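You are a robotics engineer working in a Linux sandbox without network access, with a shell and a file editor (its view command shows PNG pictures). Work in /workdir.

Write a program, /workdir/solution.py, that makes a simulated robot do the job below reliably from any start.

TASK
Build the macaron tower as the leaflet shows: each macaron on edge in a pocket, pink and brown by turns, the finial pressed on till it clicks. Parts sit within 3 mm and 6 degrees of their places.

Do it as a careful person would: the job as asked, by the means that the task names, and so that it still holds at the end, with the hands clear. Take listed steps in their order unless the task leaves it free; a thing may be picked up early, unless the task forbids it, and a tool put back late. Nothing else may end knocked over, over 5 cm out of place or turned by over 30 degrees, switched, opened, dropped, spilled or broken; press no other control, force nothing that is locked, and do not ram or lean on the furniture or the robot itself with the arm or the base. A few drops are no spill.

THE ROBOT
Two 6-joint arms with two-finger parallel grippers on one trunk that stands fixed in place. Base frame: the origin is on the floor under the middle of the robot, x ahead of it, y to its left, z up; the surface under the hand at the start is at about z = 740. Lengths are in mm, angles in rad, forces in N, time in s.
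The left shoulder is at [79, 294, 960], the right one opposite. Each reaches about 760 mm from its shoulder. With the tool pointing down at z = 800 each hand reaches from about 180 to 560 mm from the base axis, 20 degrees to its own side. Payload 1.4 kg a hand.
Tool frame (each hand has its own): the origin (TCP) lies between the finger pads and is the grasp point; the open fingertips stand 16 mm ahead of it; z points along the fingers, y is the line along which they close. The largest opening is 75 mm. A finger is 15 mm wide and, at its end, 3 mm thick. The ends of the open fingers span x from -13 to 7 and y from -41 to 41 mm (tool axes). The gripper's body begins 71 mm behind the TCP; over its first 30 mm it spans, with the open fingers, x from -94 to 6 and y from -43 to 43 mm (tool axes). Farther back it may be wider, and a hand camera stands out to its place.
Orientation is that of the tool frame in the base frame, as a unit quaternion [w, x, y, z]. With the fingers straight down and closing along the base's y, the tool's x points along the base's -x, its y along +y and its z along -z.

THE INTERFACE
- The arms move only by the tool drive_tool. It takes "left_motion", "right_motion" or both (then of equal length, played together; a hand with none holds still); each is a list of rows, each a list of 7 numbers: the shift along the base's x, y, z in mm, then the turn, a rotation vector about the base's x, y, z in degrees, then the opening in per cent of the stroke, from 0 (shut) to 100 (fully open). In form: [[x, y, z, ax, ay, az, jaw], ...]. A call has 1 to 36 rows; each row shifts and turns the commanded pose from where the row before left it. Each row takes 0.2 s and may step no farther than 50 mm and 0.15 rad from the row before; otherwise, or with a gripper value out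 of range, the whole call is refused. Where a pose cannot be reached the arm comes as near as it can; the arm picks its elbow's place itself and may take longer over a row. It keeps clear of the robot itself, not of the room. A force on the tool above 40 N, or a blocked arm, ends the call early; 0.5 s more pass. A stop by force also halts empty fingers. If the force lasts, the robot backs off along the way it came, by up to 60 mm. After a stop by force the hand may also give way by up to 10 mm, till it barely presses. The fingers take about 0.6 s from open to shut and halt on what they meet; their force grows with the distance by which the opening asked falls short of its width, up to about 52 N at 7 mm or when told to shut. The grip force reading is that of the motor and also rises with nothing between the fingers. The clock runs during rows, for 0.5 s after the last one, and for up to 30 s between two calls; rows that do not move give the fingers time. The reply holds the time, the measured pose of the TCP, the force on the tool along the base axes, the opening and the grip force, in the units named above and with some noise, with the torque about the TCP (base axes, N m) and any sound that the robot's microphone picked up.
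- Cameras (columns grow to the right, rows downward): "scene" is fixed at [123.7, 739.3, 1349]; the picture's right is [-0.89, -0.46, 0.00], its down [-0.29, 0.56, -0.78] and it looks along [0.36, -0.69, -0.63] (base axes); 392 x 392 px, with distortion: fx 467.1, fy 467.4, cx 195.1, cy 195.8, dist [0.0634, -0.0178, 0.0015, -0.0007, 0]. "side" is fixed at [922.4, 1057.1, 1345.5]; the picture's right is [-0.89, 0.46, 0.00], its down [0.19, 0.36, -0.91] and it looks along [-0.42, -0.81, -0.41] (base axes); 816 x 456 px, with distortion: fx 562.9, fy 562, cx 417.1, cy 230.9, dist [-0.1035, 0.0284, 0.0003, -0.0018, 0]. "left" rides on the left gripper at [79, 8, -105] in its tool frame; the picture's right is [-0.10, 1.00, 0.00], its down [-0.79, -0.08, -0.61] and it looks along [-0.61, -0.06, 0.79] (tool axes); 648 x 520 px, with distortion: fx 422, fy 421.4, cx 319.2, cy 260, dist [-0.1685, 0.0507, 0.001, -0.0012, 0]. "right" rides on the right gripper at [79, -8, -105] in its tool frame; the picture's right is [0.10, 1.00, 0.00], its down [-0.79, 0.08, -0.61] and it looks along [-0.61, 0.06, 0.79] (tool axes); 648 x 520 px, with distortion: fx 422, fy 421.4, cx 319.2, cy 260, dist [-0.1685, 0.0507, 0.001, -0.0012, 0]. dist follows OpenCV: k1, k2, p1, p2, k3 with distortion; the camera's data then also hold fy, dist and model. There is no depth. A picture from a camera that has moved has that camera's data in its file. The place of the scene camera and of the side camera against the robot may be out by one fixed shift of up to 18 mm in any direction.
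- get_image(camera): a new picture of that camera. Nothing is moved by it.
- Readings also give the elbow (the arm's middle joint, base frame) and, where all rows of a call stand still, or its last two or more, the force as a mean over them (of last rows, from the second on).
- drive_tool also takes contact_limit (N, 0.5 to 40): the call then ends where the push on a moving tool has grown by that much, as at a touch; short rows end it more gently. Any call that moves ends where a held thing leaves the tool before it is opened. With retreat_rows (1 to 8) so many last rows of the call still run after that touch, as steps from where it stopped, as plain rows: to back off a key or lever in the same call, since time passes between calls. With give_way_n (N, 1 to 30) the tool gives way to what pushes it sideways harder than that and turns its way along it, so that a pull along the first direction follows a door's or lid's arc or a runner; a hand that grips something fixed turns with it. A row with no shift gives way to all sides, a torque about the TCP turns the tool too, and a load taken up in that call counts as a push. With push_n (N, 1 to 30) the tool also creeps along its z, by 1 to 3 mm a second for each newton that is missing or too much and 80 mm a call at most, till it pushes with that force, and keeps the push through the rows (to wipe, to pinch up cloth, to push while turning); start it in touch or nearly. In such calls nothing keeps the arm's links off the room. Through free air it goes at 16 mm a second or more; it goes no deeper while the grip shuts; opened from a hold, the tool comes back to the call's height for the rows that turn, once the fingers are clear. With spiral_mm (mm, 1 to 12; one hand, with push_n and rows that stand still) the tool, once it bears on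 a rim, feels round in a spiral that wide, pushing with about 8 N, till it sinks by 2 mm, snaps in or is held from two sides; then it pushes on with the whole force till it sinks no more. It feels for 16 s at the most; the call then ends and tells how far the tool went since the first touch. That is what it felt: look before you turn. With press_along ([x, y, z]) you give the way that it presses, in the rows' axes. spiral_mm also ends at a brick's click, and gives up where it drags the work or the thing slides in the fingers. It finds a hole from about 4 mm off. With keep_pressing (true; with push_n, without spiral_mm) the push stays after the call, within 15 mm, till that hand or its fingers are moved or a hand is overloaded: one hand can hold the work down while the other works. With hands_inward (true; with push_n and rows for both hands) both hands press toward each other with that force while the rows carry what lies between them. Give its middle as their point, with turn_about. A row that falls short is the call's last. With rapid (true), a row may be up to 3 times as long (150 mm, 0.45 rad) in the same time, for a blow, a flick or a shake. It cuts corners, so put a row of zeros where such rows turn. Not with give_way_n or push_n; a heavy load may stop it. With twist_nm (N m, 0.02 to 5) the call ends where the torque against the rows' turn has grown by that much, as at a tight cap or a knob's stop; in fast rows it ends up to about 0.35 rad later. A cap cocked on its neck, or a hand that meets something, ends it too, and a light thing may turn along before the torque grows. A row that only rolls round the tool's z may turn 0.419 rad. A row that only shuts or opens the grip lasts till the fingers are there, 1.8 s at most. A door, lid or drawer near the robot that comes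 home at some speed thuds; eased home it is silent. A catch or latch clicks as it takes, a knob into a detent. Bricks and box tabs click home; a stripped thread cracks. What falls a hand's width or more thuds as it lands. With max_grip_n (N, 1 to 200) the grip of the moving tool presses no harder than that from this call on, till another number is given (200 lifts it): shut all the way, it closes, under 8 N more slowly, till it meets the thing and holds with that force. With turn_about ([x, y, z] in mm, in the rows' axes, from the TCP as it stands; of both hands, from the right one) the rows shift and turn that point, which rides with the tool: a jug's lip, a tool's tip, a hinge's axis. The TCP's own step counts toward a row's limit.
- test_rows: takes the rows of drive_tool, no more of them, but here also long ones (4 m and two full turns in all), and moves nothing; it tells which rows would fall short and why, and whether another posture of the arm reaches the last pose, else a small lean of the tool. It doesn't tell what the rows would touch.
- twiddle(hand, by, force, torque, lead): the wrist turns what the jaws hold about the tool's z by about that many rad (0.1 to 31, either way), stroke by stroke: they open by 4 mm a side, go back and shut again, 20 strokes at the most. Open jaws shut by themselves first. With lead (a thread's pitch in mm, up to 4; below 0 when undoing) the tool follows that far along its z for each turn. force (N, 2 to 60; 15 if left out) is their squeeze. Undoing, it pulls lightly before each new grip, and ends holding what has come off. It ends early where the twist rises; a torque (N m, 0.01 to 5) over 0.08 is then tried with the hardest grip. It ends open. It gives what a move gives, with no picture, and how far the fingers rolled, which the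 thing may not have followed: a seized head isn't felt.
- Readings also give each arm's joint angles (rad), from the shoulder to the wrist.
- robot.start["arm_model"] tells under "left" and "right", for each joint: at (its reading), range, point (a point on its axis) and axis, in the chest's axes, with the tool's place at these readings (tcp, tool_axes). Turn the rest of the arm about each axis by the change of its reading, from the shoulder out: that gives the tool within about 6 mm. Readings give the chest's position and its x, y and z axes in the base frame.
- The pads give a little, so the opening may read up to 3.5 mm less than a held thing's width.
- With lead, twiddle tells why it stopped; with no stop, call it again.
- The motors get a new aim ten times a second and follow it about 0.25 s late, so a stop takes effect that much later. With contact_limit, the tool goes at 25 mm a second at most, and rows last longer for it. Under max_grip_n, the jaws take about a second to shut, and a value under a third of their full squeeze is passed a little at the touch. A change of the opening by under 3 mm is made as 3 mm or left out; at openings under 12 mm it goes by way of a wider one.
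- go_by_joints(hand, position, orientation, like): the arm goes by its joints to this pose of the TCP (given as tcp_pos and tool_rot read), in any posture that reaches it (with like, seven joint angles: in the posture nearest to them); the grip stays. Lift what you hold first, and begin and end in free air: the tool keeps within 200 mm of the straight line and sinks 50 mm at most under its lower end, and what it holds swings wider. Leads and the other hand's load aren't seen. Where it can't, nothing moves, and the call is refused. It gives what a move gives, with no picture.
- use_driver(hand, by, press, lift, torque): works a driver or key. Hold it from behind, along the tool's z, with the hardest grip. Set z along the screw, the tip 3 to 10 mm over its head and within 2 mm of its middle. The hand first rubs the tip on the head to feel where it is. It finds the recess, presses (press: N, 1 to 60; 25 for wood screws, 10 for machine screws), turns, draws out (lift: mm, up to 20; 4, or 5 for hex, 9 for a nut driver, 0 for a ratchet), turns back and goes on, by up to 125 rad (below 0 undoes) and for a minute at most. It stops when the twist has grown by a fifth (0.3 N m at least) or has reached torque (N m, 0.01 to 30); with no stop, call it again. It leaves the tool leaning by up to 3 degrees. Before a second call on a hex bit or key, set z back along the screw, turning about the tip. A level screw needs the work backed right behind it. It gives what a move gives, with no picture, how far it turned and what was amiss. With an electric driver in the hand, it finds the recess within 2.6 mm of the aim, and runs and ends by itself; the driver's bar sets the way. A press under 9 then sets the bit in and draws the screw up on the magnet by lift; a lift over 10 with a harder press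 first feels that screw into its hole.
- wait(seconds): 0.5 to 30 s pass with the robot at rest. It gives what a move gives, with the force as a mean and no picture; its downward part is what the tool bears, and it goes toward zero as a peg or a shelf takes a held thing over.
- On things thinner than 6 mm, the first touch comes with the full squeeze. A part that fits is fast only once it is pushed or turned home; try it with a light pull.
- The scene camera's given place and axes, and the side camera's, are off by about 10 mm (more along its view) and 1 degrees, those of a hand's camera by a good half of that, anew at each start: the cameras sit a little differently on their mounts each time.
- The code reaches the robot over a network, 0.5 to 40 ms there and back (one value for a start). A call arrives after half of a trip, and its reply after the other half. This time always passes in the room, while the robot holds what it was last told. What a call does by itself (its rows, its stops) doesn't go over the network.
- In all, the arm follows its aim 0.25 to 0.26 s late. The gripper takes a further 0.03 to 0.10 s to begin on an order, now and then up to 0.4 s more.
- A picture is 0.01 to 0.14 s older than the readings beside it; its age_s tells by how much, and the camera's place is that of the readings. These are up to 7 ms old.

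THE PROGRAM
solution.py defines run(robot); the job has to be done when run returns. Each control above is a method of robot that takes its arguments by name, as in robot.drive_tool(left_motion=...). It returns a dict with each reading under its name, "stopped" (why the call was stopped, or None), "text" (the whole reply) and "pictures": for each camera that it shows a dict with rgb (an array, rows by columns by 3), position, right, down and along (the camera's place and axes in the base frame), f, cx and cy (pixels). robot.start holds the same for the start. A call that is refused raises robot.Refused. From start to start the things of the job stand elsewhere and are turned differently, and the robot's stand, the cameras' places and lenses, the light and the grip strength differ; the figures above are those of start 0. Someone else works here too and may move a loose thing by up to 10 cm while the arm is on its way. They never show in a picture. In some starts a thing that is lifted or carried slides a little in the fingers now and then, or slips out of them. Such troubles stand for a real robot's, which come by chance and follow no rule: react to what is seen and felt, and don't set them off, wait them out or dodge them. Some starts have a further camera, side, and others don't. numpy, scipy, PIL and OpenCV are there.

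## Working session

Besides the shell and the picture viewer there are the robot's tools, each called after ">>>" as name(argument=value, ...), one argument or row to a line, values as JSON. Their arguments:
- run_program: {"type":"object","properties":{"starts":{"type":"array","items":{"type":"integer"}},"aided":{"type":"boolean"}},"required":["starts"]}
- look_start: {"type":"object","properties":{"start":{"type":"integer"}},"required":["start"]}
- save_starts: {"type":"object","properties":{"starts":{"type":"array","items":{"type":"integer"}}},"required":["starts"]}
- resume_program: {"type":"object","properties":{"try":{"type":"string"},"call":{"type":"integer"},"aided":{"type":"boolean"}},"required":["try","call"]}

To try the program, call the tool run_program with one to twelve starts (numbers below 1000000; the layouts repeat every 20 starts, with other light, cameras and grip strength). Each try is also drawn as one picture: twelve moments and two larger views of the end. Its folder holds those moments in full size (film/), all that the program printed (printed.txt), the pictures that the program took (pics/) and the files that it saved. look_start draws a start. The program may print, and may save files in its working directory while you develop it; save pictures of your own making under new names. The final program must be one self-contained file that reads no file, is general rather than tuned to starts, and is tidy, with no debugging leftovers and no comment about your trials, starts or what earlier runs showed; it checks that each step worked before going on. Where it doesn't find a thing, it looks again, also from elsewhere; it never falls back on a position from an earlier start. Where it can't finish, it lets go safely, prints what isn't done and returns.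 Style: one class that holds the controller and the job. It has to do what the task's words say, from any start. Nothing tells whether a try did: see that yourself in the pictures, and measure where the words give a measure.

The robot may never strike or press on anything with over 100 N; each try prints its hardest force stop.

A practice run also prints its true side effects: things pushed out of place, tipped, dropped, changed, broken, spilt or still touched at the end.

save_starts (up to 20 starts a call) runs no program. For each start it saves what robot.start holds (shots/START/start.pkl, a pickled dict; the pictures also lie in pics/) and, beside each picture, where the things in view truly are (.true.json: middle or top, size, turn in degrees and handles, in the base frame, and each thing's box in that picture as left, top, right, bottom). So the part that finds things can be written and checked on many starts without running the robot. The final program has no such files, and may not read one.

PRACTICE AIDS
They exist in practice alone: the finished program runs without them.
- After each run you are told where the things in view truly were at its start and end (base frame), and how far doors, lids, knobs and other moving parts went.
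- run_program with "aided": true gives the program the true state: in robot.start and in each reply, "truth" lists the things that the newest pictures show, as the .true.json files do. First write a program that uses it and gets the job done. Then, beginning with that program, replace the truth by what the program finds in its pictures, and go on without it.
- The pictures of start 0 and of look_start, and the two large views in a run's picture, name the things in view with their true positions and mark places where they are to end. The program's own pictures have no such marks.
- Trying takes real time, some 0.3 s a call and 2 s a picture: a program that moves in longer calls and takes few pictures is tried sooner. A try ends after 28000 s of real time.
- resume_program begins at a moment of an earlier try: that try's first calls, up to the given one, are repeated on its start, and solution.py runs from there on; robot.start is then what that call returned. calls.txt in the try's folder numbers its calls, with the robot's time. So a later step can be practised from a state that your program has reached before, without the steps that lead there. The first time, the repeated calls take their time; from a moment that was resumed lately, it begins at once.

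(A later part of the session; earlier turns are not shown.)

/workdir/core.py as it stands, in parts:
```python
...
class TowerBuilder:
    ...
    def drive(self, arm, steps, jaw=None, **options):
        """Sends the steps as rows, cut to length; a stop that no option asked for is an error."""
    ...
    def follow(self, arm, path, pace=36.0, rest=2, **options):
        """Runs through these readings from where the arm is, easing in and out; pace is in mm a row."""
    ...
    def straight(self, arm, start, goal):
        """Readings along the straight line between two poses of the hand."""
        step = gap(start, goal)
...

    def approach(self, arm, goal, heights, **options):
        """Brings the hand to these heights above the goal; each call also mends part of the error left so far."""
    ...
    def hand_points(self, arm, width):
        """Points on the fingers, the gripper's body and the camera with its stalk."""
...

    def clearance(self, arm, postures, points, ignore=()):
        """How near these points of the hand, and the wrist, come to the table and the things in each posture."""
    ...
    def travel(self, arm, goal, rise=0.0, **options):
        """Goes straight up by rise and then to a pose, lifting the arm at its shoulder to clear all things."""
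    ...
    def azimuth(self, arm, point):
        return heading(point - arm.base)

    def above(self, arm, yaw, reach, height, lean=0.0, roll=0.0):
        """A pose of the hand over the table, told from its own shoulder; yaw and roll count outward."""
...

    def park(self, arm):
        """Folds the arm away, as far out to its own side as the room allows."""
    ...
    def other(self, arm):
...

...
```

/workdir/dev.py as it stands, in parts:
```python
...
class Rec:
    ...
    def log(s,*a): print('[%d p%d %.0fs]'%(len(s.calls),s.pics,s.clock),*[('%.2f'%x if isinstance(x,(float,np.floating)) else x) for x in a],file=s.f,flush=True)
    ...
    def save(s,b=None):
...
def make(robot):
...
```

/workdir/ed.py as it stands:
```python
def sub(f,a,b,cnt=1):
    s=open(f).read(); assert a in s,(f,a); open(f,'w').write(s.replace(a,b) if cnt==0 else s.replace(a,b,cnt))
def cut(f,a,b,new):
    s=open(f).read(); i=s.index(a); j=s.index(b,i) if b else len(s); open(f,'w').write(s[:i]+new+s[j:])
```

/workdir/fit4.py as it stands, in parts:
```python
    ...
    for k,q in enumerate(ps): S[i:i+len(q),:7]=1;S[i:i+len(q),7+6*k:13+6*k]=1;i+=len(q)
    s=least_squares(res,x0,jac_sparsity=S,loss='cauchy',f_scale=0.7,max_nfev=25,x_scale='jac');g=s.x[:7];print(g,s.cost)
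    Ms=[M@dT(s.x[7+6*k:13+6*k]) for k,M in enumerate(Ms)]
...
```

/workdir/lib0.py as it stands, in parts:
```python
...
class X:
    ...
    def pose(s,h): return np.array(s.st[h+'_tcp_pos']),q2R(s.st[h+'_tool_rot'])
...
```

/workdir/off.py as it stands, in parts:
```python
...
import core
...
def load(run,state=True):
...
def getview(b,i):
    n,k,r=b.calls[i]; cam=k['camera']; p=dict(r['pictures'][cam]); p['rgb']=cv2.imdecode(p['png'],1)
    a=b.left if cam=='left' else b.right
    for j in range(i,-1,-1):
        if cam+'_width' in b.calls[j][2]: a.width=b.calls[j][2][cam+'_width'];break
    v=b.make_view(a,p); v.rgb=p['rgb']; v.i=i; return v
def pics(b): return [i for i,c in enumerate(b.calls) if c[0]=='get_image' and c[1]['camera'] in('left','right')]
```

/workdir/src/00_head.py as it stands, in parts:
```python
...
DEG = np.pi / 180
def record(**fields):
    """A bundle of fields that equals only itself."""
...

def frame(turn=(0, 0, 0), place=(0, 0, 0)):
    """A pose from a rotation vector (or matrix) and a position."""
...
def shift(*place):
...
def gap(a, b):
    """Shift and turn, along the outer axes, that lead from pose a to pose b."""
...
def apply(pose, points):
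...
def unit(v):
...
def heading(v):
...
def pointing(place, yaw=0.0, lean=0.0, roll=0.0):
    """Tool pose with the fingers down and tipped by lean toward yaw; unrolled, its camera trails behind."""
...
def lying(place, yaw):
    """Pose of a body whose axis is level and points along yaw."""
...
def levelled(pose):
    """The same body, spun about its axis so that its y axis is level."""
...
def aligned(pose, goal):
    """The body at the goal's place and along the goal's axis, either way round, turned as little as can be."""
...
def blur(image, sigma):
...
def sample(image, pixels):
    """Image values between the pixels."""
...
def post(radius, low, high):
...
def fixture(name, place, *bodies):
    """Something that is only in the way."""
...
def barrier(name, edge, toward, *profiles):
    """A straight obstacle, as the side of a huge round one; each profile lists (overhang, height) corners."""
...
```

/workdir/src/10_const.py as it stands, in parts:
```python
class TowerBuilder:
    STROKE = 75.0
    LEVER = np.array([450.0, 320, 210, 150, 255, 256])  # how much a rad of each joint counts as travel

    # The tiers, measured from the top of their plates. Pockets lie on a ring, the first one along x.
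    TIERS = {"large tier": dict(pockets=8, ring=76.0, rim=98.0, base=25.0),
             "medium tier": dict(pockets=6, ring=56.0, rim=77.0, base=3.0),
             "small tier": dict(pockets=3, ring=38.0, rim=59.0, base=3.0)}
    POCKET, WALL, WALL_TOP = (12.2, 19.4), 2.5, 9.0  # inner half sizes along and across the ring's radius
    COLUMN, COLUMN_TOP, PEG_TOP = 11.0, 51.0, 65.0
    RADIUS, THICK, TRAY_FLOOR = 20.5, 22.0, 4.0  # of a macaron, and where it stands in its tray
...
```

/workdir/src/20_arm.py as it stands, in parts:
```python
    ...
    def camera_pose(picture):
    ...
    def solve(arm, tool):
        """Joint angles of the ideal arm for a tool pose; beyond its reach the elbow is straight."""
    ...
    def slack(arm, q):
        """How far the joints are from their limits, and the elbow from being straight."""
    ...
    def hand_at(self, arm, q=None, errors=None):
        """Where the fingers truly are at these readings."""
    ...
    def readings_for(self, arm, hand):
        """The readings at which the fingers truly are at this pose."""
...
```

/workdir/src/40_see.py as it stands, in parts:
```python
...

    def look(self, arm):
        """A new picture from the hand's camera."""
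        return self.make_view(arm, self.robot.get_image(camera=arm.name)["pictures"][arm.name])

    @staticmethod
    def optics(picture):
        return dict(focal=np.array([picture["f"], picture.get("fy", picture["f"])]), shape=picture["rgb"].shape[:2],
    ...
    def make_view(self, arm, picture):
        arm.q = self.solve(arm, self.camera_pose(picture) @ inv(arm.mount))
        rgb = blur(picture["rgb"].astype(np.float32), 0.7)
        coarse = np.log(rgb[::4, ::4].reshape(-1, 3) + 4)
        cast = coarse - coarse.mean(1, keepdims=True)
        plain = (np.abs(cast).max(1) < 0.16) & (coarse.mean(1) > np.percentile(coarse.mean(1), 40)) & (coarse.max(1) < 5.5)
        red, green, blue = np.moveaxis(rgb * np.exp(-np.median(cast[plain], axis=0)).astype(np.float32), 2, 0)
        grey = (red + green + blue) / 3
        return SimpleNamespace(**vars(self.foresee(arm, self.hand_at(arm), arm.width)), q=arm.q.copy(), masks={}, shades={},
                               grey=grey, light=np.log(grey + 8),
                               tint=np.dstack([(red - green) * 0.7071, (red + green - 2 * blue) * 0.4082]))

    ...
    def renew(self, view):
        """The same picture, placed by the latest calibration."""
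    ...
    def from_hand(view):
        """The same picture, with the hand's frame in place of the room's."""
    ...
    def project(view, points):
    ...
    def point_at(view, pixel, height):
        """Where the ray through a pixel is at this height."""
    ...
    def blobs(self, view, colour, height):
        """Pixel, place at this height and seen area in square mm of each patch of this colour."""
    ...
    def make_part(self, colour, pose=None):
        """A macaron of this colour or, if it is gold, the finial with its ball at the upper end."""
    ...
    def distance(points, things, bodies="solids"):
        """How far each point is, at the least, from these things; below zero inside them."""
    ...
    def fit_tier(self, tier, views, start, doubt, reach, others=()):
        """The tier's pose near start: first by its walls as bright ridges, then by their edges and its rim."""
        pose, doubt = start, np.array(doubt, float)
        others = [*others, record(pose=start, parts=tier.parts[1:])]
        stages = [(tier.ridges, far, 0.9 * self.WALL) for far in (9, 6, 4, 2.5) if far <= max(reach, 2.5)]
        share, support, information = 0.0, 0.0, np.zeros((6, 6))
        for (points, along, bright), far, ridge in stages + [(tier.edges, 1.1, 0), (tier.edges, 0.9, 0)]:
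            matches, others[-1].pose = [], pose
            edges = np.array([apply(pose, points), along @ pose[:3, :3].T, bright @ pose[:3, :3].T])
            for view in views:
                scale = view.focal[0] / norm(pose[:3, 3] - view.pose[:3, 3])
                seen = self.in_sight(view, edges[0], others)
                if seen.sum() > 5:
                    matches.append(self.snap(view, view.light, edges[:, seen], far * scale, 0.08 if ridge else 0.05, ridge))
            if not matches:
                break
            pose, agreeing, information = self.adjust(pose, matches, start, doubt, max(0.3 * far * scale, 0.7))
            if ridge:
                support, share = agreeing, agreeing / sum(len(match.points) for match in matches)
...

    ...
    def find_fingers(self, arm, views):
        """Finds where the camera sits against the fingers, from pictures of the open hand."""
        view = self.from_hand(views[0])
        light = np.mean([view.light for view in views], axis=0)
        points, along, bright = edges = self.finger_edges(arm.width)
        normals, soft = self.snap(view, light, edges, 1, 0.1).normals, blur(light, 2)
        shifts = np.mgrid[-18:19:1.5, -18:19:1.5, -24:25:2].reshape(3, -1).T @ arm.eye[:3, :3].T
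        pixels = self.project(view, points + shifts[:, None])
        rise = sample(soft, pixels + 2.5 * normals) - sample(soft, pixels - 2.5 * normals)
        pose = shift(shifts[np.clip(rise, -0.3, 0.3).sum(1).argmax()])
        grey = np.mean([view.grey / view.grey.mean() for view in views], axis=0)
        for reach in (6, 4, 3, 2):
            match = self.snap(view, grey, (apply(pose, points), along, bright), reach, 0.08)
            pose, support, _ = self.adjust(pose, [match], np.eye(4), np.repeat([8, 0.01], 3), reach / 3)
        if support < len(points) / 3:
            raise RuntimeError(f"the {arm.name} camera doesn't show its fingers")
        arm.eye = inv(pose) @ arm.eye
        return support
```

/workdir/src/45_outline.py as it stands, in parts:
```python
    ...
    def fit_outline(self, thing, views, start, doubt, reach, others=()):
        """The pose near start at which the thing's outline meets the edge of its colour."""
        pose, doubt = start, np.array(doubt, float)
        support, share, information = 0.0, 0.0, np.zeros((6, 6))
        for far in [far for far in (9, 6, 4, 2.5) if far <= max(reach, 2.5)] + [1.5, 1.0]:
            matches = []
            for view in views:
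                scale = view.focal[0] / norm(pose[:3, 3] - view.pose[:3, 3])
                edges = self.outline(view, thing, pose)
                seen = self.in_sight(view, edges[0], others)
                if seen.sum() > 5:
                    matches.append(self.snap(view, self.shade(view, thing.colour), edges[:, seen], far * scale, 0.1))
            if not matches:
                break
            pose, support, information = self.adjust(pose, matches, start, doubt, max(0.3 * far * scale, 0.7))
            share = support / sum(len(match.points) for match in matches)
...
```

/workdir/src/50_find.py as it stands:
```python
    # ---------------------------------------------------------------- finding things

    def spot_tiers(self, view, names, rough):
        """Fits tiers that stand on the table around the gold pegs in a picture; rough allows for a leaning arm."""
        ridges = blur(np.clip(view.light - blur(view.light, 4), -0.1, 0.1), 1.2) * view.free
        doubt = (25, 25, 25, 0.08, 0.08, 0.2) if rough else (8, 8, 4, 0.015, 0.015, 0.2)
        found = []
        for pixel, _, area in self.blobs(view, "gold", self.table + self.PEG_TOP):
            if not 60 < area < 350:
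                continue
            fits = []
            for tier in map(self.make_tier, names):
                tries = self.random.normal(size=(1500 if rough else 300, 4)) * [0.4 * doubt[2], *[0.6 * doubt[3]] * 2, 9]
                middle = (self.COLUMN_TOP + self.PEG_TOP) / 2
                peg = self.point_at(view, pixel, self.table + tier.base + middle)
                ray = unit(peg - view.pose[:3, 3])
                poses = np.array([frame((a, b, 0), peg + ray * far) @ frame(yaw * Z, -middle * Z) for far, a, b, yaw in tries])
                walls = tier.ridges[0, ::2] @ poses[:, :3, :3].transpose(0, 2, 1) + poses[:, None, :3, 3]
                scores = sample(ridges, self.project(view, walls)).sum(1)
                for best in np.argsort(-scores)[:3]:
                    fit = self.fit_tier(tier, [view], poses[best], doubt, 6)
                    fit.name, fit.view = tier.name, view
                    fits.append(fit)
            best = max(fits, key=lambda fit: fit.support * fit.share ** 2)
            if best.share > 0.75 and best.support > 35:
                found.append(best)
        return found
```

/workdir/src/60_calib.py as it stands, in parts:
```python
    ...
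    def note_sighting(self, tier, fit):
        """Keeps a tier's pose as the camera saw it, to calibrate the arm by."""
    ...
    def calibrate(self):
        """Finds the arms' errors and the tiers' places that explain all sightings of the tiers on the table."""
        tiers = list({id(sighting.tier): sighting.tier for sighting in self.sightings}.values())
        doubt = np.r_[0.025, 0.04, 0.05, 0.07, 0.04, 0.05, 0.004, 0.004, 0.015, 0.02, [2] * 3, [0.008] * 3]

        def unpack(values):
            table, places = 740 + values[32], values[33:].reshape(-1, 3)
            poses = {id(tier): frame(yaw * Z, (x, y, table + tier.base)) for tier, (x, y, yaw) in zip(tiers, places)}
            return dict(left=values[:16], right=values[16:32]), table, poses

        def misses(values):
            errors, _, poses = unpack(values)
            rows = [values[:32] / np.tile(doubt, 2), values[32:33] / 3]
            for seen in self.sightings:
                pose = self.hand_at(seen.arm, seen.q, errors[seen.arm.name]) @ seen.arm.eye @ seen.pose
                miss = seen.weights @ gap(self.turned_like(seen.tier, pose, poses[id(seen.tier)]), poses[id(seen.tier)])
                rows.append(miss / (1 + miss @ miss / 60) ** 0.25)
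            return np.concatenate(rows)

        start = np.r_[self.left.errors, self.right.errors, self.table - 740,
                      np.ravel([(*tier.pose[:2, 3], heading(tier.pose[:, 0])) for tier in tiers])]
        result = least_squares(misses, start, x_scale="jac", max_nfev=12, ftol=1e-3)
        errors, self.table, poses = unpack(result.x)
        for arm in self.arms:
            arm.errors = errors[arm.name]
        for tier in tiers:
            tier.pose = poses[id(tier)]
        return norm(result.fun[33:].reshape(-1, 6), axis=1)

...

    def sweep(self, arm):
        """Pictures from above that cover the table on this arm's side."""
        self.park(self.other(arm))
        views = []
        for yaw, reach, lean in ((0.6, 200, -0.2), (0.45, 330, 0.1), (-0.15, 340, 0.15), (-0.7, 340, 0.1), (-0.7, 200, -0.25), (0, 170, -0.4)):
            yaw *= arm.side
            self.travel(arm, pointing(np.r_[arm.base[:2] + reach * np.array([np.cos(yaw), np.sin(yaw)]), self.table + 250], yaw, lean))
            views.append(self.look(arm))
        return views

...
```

View /workdir/v/a.png

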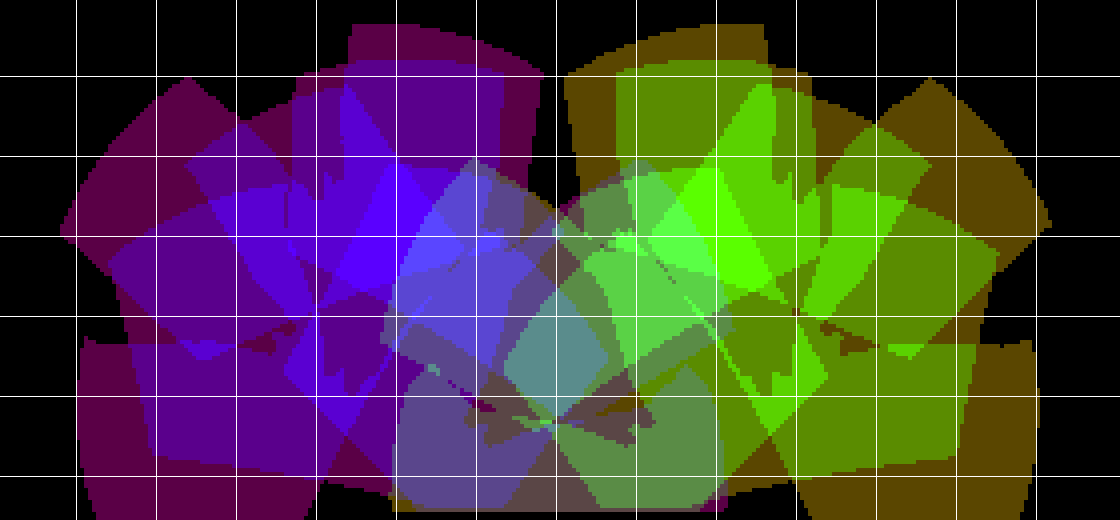

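```bash
cd /workdir && python3 - <<'EOF'
from ed import *
sub('src/45_outline.py','''        return record(pose=pose, support=support, share=share, information=information, matches=matches)
''','''        return record(pose=pose, support=support, share=share, view=views[0], good=share > 0.7 and support > 14)
''')
sub('src/45_outline.py','''        support, share, information = 0.0, 0.0, np.zeros((6, 6))
''','''        support = share = 0.0
''')
sub('src/45_outline.py','pose, support, information = self.adjust','pose, support, _ = self.adjust')
sub('src/40_see.py','return record(pose=pose, support=support, share=share, information=information)','''return record(pose=pose, support=support, share=share, view=views[0], good=share > 0.72 and support > 25,
                      information=information)''')
open('src/50_find.py','w').write('''    # ---------------------------------------------------------------- finding things

    def watch(self, arm, thing, far=230.0, roll=0.0, lean=-0.1, height=60.0):
        """Brings the camera about that far from the thing, near this roll and lean, and takes a picture."""
        point, others = thing.pose[:3, 3], [other for other in self.things if other is not thing]
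        sight, points = arm.eye[:3, :3] @ unit(np.array([0, -0.2, 1])), self.hand_points(arm, arm.width)
        options = itertools.product(np.arange(-0.6, 0.9, 0.1), np.arange(0, 200, 35), np.arange(-1.8, 1.9, 0.3))
        for tip, more, turn in sorted(options, key=lambda o: (o[0] / 0.2) ** 2 + (o[1] / 70) ** 2 + 4 * abs(o[2] - roll)):
            hand = pointing(point, self.azimuth(arm, point) + turn, lean + tip) @ shift(-arm.eye[:3, 3] - (far + more) * sight)
            q = self.readings_for(arm, hand)
            ray = point + unit(apply(hand, arm.eye[:3, 3]) - point) * np.arange(40, far, 8)[:, None]
            if (self.slack(arm, q) > 0.08 and hand[2, 3] > self.table + height and self.clearance(arm, [q], points)[0] > 25
                    and self.distance(ray, others, "parts").min() > 8):
                self.travel(arm, hand)
                return self.look(arm)
        raise RuntimeError(f"the {arm.name} camera can't get a view of the {thing.name}")

    def refit(self, thing, view, doubt=(8, 8, 6, 0.02, 0.02, 0.1), reach=9):
        """Brings a thing's pose up to date from a picture, if it is about where it was; the tower moves as one."""
        others = [other for other in self.things if other is not thing]
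        fit = (self.fit_outline if thing.colour else self.fit_tier)(thing, [view], thing.pose, doubt, reach, others)
        self.log("refit", thing.name, int(fit.support), fit.share, gap(thing.pose, fit.pose) * np.repeat([1, 1 / DEG], 3))
        if fit.good:
            self.set_pose(thing, fit.pose)
        return fit.good

    def set_pose(self, thing, pose):
        change = pose @ inv(thing.pose)
        for member in self.tower if thing in self.tower else [thing]:
            member.pose = change @ member.pose

    def refit_held(self, arm, view):
        """Finds how the thing sits in the hand."""
        fitter = self.fit_outline if arm.held.colour else self.fit_tier
        fit = fitter(arm.held, [self.from_hand(view)], arm.grasp, (6, 0.7, 6, 0.03, 0.1, 0.03), 9)
        self.log("held", arm.held.name, int(fit.support), fit.share, gap(arm.grasp, fit.pose) * np.repeat([1, 1 / DEG], 3), arm.width)
        if not fit.good:
            raise RuntimeError(f"the {arm.held.name} isn't in the {arm.name} hand as it should be")
        arm.grasp = fit.pose

    def spot_tiers(self, view, tiers, rough=False):
        """Fits these tiers around the gold pegs in a picture; rough allows for an arm that isn't calibrated."""
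        ridges = blur(np.clip(view.light - blur(view.light, 4), -0.1, 0.1), 1.2) * view.free
        doubt = (25, 25, 25, 0.08, 0.08, 0.2) if rough else (8, 8, 5, 0.02, 0.02, 0.2)
        middle = (self.COLUMN_TOP + self.PEG_TOP) / 2
        for pixel, _, area in self.blobs(view, "gold", self.table + self.PEG_TOP):
            if not 60 < area < 350:
                continue
            fits = []
            for tier in tiers:
                tries = self.random.normal(size=(1500 if rough else 300, 4)) * [0.4 * doubt[2], *[0.6 * doubt[3]] * 2, 9]
                peg = self.point_at(view, pixel, self.table + tier.base + middle)
                ray = unit(peg - view.pose[:3, 3])
                poses = np.array([frame((a, b, 0), peg + ray * far) @ frame(yaw * Z, -middle * Z) for far, a, b, yaw in tries])
                walls = tier.ridges[0, ::2] @ poses[:, :3, :3].transpose(0, 2, 1) + poses[:, None, :3, 3]
                scores = sample(ridges, self.project(view, walls)).sum(1)
                fits += [(tier, self.fit_tier(tier, [view], poses[best], doubt, 6)) for best in np.argsort(-scores)[:3]]
            tier, best = max(fits, key=lambda pair: pair[1].support * pair[1].share ** 2)
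            if best.share > 0.75 and best.support > 35:
                yield tier, best

    def spot_parts(self, views, colours):
        """The loose macarons and the finial that these pictures show, each taken from its nearest view."""
        patches = [(norm(place - view.pose[:3, 3]), view, pixel, place, colour) for view in views for colour in colours
                   for pixel, place, area in self.blobs(view, colour, self.table + 18) if 450 < area < 2100]
        found, turns = [], np.arange(6) * np.pi / 6
        for far, view, pixel, place, colour in sorted(patches, key=lambda patch: patch[0]):
            if far > 560 or any(norm((part.pose[:3, 3] - place)[:2]) < 20 for part in found):
                continue
            if colour == "gold":
                starts = [lying(self.point_at(view, pixel, self.table + self.KNOB), yaw) for yaw in np.r_[turns, turns + np.pi]]
                starts.append(shift(self.point_at(view, pixel, self.table + self.FINIAL / 2)))
            else:
                starts = [lying(self.point_at(view, pixel, self.table + self.RADIUS + 3), yaw) for yaw in turns]
                starts.append(shift(self.point_at(view, pixel, self.table + self.THICK / 2 + 2)))
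            part = self.make_part(colour)
            fits = [self.fit_outline(part, [view], start, (8, 8, 4, 0.15, 0.15, 0.3), 6, self.tower) for start in starts]
            best = max(fits, key=lambda fit: fit.support * fit.share)
            if best.share > 0.78 and best.support > (45 if colour == "gold" else 28):
                part.pose = best.pose
                found.append(part)
        return found

''')
cut('src/60_calib.py','    def sweep(',None,'''    def sweep(self, arm, aside=0.0):
        """Pictures from above that cover the table on this arm's side; the hand keeps within the robot's width."""
        self.park(self.other(arm))
        views, points = [], self.hand_points(arm, arm.width)
        for yaw, reach, lean, roll in ((-0.1, 175, -0.05, 0), (-0.15, 270, 0, 1.3), (-0.1, 380, 0.1, 0.55),
                                       (-0.6, 370, 0.15, 0), (-0.75, 220, -0.12, 0), (-0.2, 230, 0, -1.7)):
            hand = self.above(arm, yaw - 0.2 * aside, reach + 30 * aside, 240 - 40 * aside, lean, roll + 0.3 * aside)
            if self.clearance(arm, [self.readings_for(arm, hand)], points)[0] > 25:
                self.travel(arm, hand, jaw=0)
                views.append(self.look(arm))
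        return views

    def survey(self):
        """Finds all things, and calibrates both arms on the tiers."""
        views = []
        for aside in (0, 1):
            for view in self.sweep(self.left, aside) + self.sweep(self.right, aside):
                views.append(view)
                for tier, fit in self.spot_tiers(view, self.tiers, rough=True):
                    tier.pose = fit.pose
                    self.note_sighting(tier, fit)
            if all(tier.pose is not None for tier in self.tiers):
                break
        else:
            raise RuntimeError("not all tiers were found")
        self.log("cal", self.calibrate())
        self.fence()
        for arm in reversed(self.arms):
            self.park(self.other(arm))
            self.drive(arm, [np.zeros(6)], jaw=self.STROKE)
            large, own = self.tiers[0], min(self.tiers[1:], key=lambda tier: norm(tier.pose[:3, 3] - arm.base))
            close = []
            for tier, roll, lean in ((own, 0, -0.3), (own, 1.2, 0.2), (large, 1.2, 0), (large, -1.2, 0.2), (own, -1.2, 0)):
                close.append(self.watch(arm, tier, 220, roll, lean, height=90))
                fit = self.fit_tier(tier, close[-1:], tier.pose, (10, 10, 10, 0.03, 0.03, 0.05), 9)
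                self.log(arm.name, tier.name, int(fit.support), fit.share, gap(tier.pose, fit.pose))
                if fit.good:
                    self.note_sighting(tier, fit)
                if len(close) == 1:
                    self.find_fingers(arm, close + [self.make_view(arm, self.robot.start["pictures"][arm.name], False)])
            self.find_fingers(arm, close)
            views += close
        self.log("cal", self.calibrate())
        self.parts = self.spot_parts([self.renew(view) for view in views], self.COUNTS)
        for part in self.parts:
            if part.colour != "gold":
                self.trays.append(fixture("tray", np.r_[part.pose[:2, 3], self.table], post(26, 0, 13), post(48, 0, 4)))
                self.trays[-1].parts = ()
        self.fence()

    def fence(self):
        """Takes the room to end just beyond the things on the right, and to lean away behind the farthest one."""
        rounds = [(*thing.pose[:2, 3], thing.solids[0].size) for thing in self.tiers + self.parts]
        right, back = min(min(y - 100 for _, y, _ in rounds), -410), max(x + size + 15 for x, _, size in rounds)
        self.room = [barrier("wall", right * Y + self.table * Z, Y, [(0, 0), (0, 900)], [(60, 290), (60, 380)]),
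                     barrier("leaflet", back * X + self.table * Z, -X, [(0, 0), (-220, 400)])]

''')
sub('src/40_see.py','''    def look(self, arm):
        """A new picture from the hand's camera."""
        return self.make_view(arm, self.robot.get_image(camera=arm.name)["pictures"][arm.name])
''','''    def look(self, arm):
        """A new picture from the hand's camera; its pose also gives the most exact joint angles."""
        picture = self.robot.get_image(camera=arm.name)["pictures"][arm.name]
        arm.q = self.solve(arm, self.camera_pose(picture) @ inv(arm.mount))
        return self.make_view(arm, picture)
''')
sub('src/40_see.py','''        arm.q = self.solve(arm, self.camera_pose(picture) @ inv(arm.mount))
        rgb =''','''        rgb =''')
sub('src/60_calib.py','self.robot.start["pictures"][arm.name], False)','self.robot.start["pictures"][arm.name])')
sub('src/60_calib.py','values[32:33] / 3]','values[32:33] / 1.5]')
sub('src/60_calib.py','max_nfev=12','max_nfev=25')
sub('off.py',"v=b.make_view(a,p)","a.q=b.solve(a,b.camera_pose(p)@inv(a.mount)); v=b.make_view(a,p)")
open('src/70_plan.py','w').write('''    # ---------------------------------------------------------------- planning grasps

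    def grasps(self, thing):
        """The ways to hold a thing: how much each is disliked, its pose in the hand, its width and the room around it."""
        leans = np.arange(-24, 24) * 7.5 * DEG
        if thing in self.tiers:
            return [record(dislike=0, pose=frame(a * Y, (-3, 0, 2)) @ shift(0, 0, -38), width=2 * self.COLUMN, play=9) for a in leans]
        if thing.colour == "gold":
            return [record(dislike=0, pose=frame(a * Y, (-2, 0, 7)) @ shift(0, 0, 8), width=2 * self.KNOB, play=7) for a in leans]
        faces = record(dislike=0, pose=frame(np.pi / 2 * X, (-1, 0, 10)), width=self.THICK, play=5)
        return [faces] + [record(dislike=2, pose=frame(a * Y, (-1, 0, 10)), width=2 * self.RADIUS, play=4) for a in leans[:24]]

    def holds(self, arm, thing, pose, grasp):
        """Cost, readings and pose of the hand for each way to have this grasp on the thing at this pose, best first."""
        spins = [frame(a * Z) for a in np.arange(48) * 7.5 * DEG]
        if thing.colour not in (None, "gold"):
            spins += [frame(np.pi * X) @ spin for spin in spins]
        hands = levelled(pose) @ np.array(spins) @ inv(grasp.pose)
        options = []
        for hand in hands[(np.abs(hands[:, 2, 1]) < 0.1) & (hands[:, 2, 2] < -0.4)]:
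            q, high = self.readings_for(arm, hand), self.readings_for(arm, shift(self.HOVER * Z) @ hand)
            if min(self.slack(arm, q), self.slack(arm, high)) > 0.05:
                lean, glance = np.arccos(-hand[2, 2]), np.arccos(-hand[2, :3] @ arm.eye[:3, 2])
                strain = [lean / 0.45, glance / 0.35 - 2, (1.3 - q[2]) / 0.35, (abs(q[5]) - 1.7) / 0.3, (abs(high[3]) - 1.3) / 0.2]
                options.append(record(cost=(np.maximum(strain, 0) ** 2).sum(), postures=(q, high), hand=hand))
        return sorted(options, key=lambda option: option.cost)

    def free_hold(self, arm, thing, pose, grasp, options):
        """The best of these holds at which the open hand touches nothing; one that sees the thing is better."""
        points, best = self.hand_points(arm, grasp.width + 2 * grasp.play), None
        others = [other for other in self.things if other is not thing]
        for option in options:
            if best and best.cost < option.cost:
                break
            room = self.clearance(arm, option.postures, points, [thing])
            if room[0] > 1.5 and room[1] > 8:
                eye = apply(shift(self.HOVER * Z) @ option.hand, arm.eye[:3, 3])
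                option.blind = self.distance(np.linspace(pose[:3, 3], eye, 30)[4:], others, "parts").min() < 3
                option.cost += 4 * option.blind + max(0, 1 - room[0] / 4)
                best = option if not best or option.cost < best.cost else best
        return best

    def plan(self, arm, thing, start, goal):
        """The best way for this arm to take the thing from start to goal in one grasp, or None."""
        ways, best = [], None
        for grasp in self.grasps(thing):
            takes = self.holds(arm, thing, start, grasp)
            puts = self.holds(arm, thing, goal, grasp) if takes else []
            if puts:
                ways.append((grasp.dislike + takes[0].cost + puts[0].cost, grasp, takes, puts))
        for least, grasp, takes, puts in sorted(ways, key=lambda way: way[0]):
            if best and best.cost < least:
                break
            take = self.free_hold(arm, thing, start, grasp, takes)
            put = take and self.free_hold(arm, thing, goal, grasp, puts)
            if put and (not best or grasp.dislike + take.cost + put.cost < best.cost):
                best = record(cost=grasp.dislike + take.cost + put.cost, arm=arm, thing=thing, grasp=grasp, take=take, put=put)
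        return best

''')
sub('src/10_const.py','''    STROKE = 75.0
''','''    STROKE, HOVER = 75.0, 42.0  # the widest opening; how far over its work a hand arrives
''')
open('src/75_handle.py','w').write('''    # ---------------------------------------------------------------- handling

    def take(self, way, force):
        """Looks at the thing from just above, goes down to it and shuts the fingers."""
        arm, thing, opening = way.arm, way.thing, way.grasp.width + 2 * way.grasp.play + 4
        self.park(self.other(arm))
        own = inv(thing.pose) @ way.take.hand
        if way.take.blind and not self.refit(thing, self.watch(arm, thing, 170)):
            raise RuntimeError(f"the {thing.name} isn't where it was")
        self.travel(arm, shift(self.HOVER * Z) @ thing.pose @ own, jaw=opening + 16)
        if not way.take.blind and not self.refit(thing, self.look(arm)):
            raise RuntimeError(f"the {thing.name} isn't where it was")
        self.approach(arm, thing.pose @ own, (28, 14, 5, 0), jaw=opening)
        self.drive(arm, [np.zeros(6)] * 2, jaw=0, max_grip_n=force)
        self.log("took", thing.name, gap(thing.pose @ own, self.hand_at(arm)) * np.repeat([1, 1 / DEG], 3), arm.width, self.reply[arm.name + "_grasp_force"])
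        if abs(arm.width - way.grasp.width) > 5:
            raise RuntimeError(f"the {arm.name} hand didn't get hold of the {thing.name}")
        seat = inv(self.hand_at(arm)) @ thing.pose
        seat[1, 3] = 0
        arm.held, arm.grasp = thing, aligned(seat, way.grasp.pose @ shift(0, 0, 0) if way.grasp.width == self.THICK else seat)
        arm.grasp[:3, 3] = seat[:3, 3]

    def let_go(self, arm, play):
        """Opens the fingers a little and goes straight up."""
        hand = self.hand_at(arm)
        arm.held.pose, arm.held = hand @ arm.grasp, None
        self.drive(arm, [np.zeros(6)], jaw=arm.width + 2 * play + 2)
        self.follow(arm, self.straight(arm, hand, shift(self.HOVER * Z) @ hand), pace=14, rest=0)

    def seat(self, tier, pocket):
        """The pose of a macaron in this pocket."""
        return tier.pose @ frame(2 * np.pi * pocket / tier.pockets * Z) @ lying((tier.ring, 0, self.RADIUS), 0)

''')
EOF
cat > e6.py <<'EOF'
def run(robot):
    R,b=make(robot)
    try:
        b.survey()
        for t in b.tiers+b.parts: b.log(t.name,t.pose[:3,3],t.pose[:3,2],np.degrees(heading(t.pose[:,0])))
        for a in b.arms: b.log(a.errors[:10]*1e3,a.errors[10:13],a.errors[13:]*1e3)
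        b.log(b.table)
        L=b.tiers[0]; b.tower=[L]; a=b.left
        b.park(b.right); b.refit(L,b.watch(a,L))
        order=sorted(range(8),key=lambda k:norm(b.seat(L,k)[:3,3]-a.base))
        for k,off,force in zip(order,(0,1,-1.5,2,-2.5,3.5,0,0),(3,3,3,4,5,6,2,3)):
            loose=[p for p in b.parts if p.colour in('pink','brown') and p not in b.tower]
            ways=[w for w in (b.plan(a,p,p.pose,b.seat(L,k)) for p in loose[:3]) if w]
            if not ways: b.log('no way',k); continue
            w=min(ways,key=lambda w:w.cost); m=w.thing
            b.log('way',k,m.name,w.cost,w.grasp.width,w.take.postures[0],w.put.postures[0])
            own=inv(L.pose)@w.put.hand
            b.take(w,force)
            b.travel(a,shift(b.HOVER*Z)@L.pose@own,rise=30)
            def goal():
                return shift(off*b.seat(L,k)[:3,2])@aligned(L.pose@own@a.grasp,b.seat(L,k))@inv(a.grasp)
            def see(tag):
                v=b.look(a); b.refit(L,v); b.refit_held(a,v)
                T=inv(b.seat(L,k))@b.hand_at(a)@a.grasp
                b.log(tag,'off',off,'up,tan,rad',T[:3,3]*[-1,1,1],'axis',np.degrees(T[:2,2]),R.calls[-2][2]['left_wrist_force'])
            see('high')
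            b.approach(a,goal(),(26,17,14)); see('low')
            for h in (12,10,8,6,3,1):
                b.approach(a,goal(),(h,)); b.log(h,(inv(b.seat(L,k))@b.hand_at(a)@a.grasp)[:3,3]*[-1,1,1],b.reply['left_wrist_force'])
            see('down')
            b.let_go(a,w.grasp.play)
            v=b.look(a); b.refit(L,v); ok=b.refit(m,v,(4,4,4,.1,.1,.1))
            T=inv(b.seat(L,k))@m.pose; b.log('RESULT',ok,T[:3,3]*[-1,1,1],np.degrees(T[:2,2])); b.tower.append(m)
    except Exception: b.log(traceback.format_exc())
    finally: R.save(b)
EOF
./mk.sh dev.py e6.py; cat > t10.py <<'EOF'
from off import *
import time
b=load('010_start5')
V=[getview(b,i) for i in pics(b)[:22]]
t=time.time();b.parts=b.spot_parts(V,b.COUNTS);print(time.time()-t)
for p in b.parts: print(p.name,p.pose[:3,3],p.pose[:3,2])
for t,(n,c,p) in zip(b.tiers,b.st['things']): t.pose=p
b.fence();L=b.tiers[0];a=b.left;b.right.q=b.readings_for(b.right,b.above(b.right,.5,165,240))
for k in range(8):
    t=time.time();m=[p for p in b.parts if p.colour=='pink'][0];w=b.plan(a,m,m.pose,b.seat(L,k))
    print(k,round(norm((b.seat(L,k)[:3,3]-a.base)[:2])),w and (round(w.cost,1),w.grasp.width,w.take.postures[0],w.put.postures[0],round(np.degrees(np.arccos(-w.put.hand[2,2])))),round(time.time()-t,2))
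EOF
python3 t10.py
```

```text
6.923671245574951
finial [ 510.32 -442.65  751.69] [-0.98  0.18  0.01]
brown macaron [303.91 104.68 767.91] [ 1.    0.03 -0.01]
yellow macaron [ 419.93 -371.45  769.51] [ 1.    0.01 -0.  ]
yellow macaron [ 420.53 -436.96  769.12] [ 1.    0.01 -0.  ]
green macaron [ 306.75 -372.24  770.63] [ 1.    0.   -0.02]
green macaron [ 307.07 -437.9   769.89] [ 1.   -0.01 -0.03]
green macaron [ 306.3  -306.81  771.16] [ 1.    0.01 -0.02]
pink macaron [244.56 232.04 770.64] [ 1.    0.03 -0.02]
yellow macaron [ 419.73 -305.8   768.92] [ 1.   -0.01 -0.  ]
pink macaron [246.91 165.99 769.49] [ 1.    0.03 -0.03]
pink macaron [242.67 297.84 769.34] [ 1.    0.03 -0.01]
green macaron [ 362.03 -372.1   770.74] [ 1.    0.01 -0.01]
brown macaron [300.78 233.95 769.42] [ 1.    0.03 -0.01]
green macaron [ 362.99 -437.72  769.66] [ 1.   -0.01 -0.01]
brown macaron [303.35 167.83 768.75] [ 1.    0.03 -0.01]
green macaron [ 362.57 -306.27  769.52] [ 1.    0.01 -0.02]
pink macaron [248.94 100.07 770.32] [ 1.    0.02 -0.03]
brown macaron [299.41 300.22 766.65] [ 1.    0.03 -0.02]
0 450 (np.float64(0.2), 22.0, array([ 0.6 ,  0.19,  2.54,  0.42,  1.6 , -0.96]), array([0.72, 0.88, 1.26, 0.87, 1.68, 0.74]), 8) 0.09
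1 428 (np.float64(0.0), 22.0, array([ 0.6 ,  0.19,  2.54,  0.42,  1.6 , -0.96]), array([ 0.98,  0.78,  1.46,  0.87,  1.61, -1.35]), 0) 0.09
2 457 (np.float64(0.2), 22.0, array([ 0.6 ,  0.19,  2.54,  0.42,  1.6 , -0.96]), array([ 1.02,  0.91,  1.21,  0.89,  1.53, -0.53]), 8) 0.09
3 514 (np.float64(1.7), 22.0, array([ 0.6 ,  0.19,  2.54,  0.42,  1.6 , -0.96]), array([1.02, 1.04, 0.95, 0.86, 1.65, 0.24]), 15) 0.09
4 563 (np.float64(6.6), 22.0, array([ 0.6 ,  0.19,  2.54,  0.42,  1.6 , -0.96]), array([1.07, 1.08, 0.94, 0.72, 2.15, 0.98]), 38) 0.09
5 580 None 0.08
6 557 (np.float64(4.8), 22.0, array([ 0.6 ,  0.19,  2.54,  0.42,  1.6 , -0.96]), array([ 0.7 ,  1.08,  0.91,  0.77,  1.2 , -0.79]), 30) 0.09
7 505 (np.float64(1.3), 22.0, array([ 0.6 ,  0.19,  2.54,  0.42,  1.6 , -0.96]), array([ 0.72,  0.99,  1.05,  0.81,  1.58, -0.05]), 15) 0.09
```

>>> run_program(
  starts=[18],
)

```text
start 18: the program ran to its end; ended at 226 s after 134 calls; force stops 0; side effects: mac large5 is still touched; picture: runs/011_start18/film.png
truly, at the start (base frame, mm): large tier middle [313.0, 45.0, 785.0], turned 91.0 degrees; pink macaron middle [225.0, 217.0, 765.0], turned -92.0 degrees; brown macaron middle [281.0, 215.0, 765.0], turned -92.0 degrees; pink macaron middle [228.0, 283.0, 765.0], turned -92.0 degrees; brown macaron middle [284.0, 281.0, 765.0], turned -92.0 degrees; pink macaron middle [230.0, 349.0, 765.0], turned -92.0 degrees; brown macaron middle [286.0, 347.0, 765.0], turned -92.0 degrees; pink macaron middle [233.0, 415.0, 765.0], turned -92.0 degrees; brown macaron middle [289.0, 413.0, 765.0], turned -92.0 degrees; medium tier middle [430.0, 313.0, 774.0], turned 88.0 degrees; green macaron middle [300.0, -319.0, 765.0], turned -80.0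 degrees; green macaron middle [289.0, -254.0, 765.0], turned -80.0 degrees; green macaron middle [278.0, -189.0, 765.0], turned -80.0 degrees; green macaron middle [245.0, -329.0, 765.0], turned -80.0 degrees; green macaron middle [234.0, -264.0, 765.0], turned -80.0 degrees; green macaron middle [222.0, -199.0, 765.0], turned -80.0 degrees
truly, at the end (base frame, mm): large tier middle [313.0, 45.0, 785.0], turned 91.0 degrees; pink macaron middle [225.0, 217.0, 765.0], turned -92.0 degrees; brown macaron middle [281.0, 215.0, 765.0], turned -92.0 degrees; pink macaron middle [237.0, 42.0, 787.0], turned 91.0 degrees; brown macaron middle [259.0, 99.0, 787.0], turned -136.0 degrees; pink macaron middle [310.0, 120.0, 787.0], turned -178.0 degrees; brown macaron middle [259.0, -12.0, 804.0], turned -44.0 degrees; pink macaron middle [233.0, 415.0, 765.0], turned -92.0 degrees; brown macaron middle [289.0, 412.0, 765.0], turned -92.0 degrees; medium tier middle [430.0, 313.0, 774.0], turned 88.0 degrees; green macaron middle [300.0, -319.0, 765.0], turned -80.0 degrees; green macaron middle [289.0, -254.0, 765.0], turned -80.0 degrees; green macaron middle [278.0, -189.0, 765.0], turned -80.0 degrees; green macaron middle [245.0, -329.0, 765.0], turned -80.0 degrees; green macaron middle [234.0, -264.0, 765.0], turned -80.0 degrees; green macaron middle [222.0, -199.0, 765.0], turned -80.0 degrees
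```

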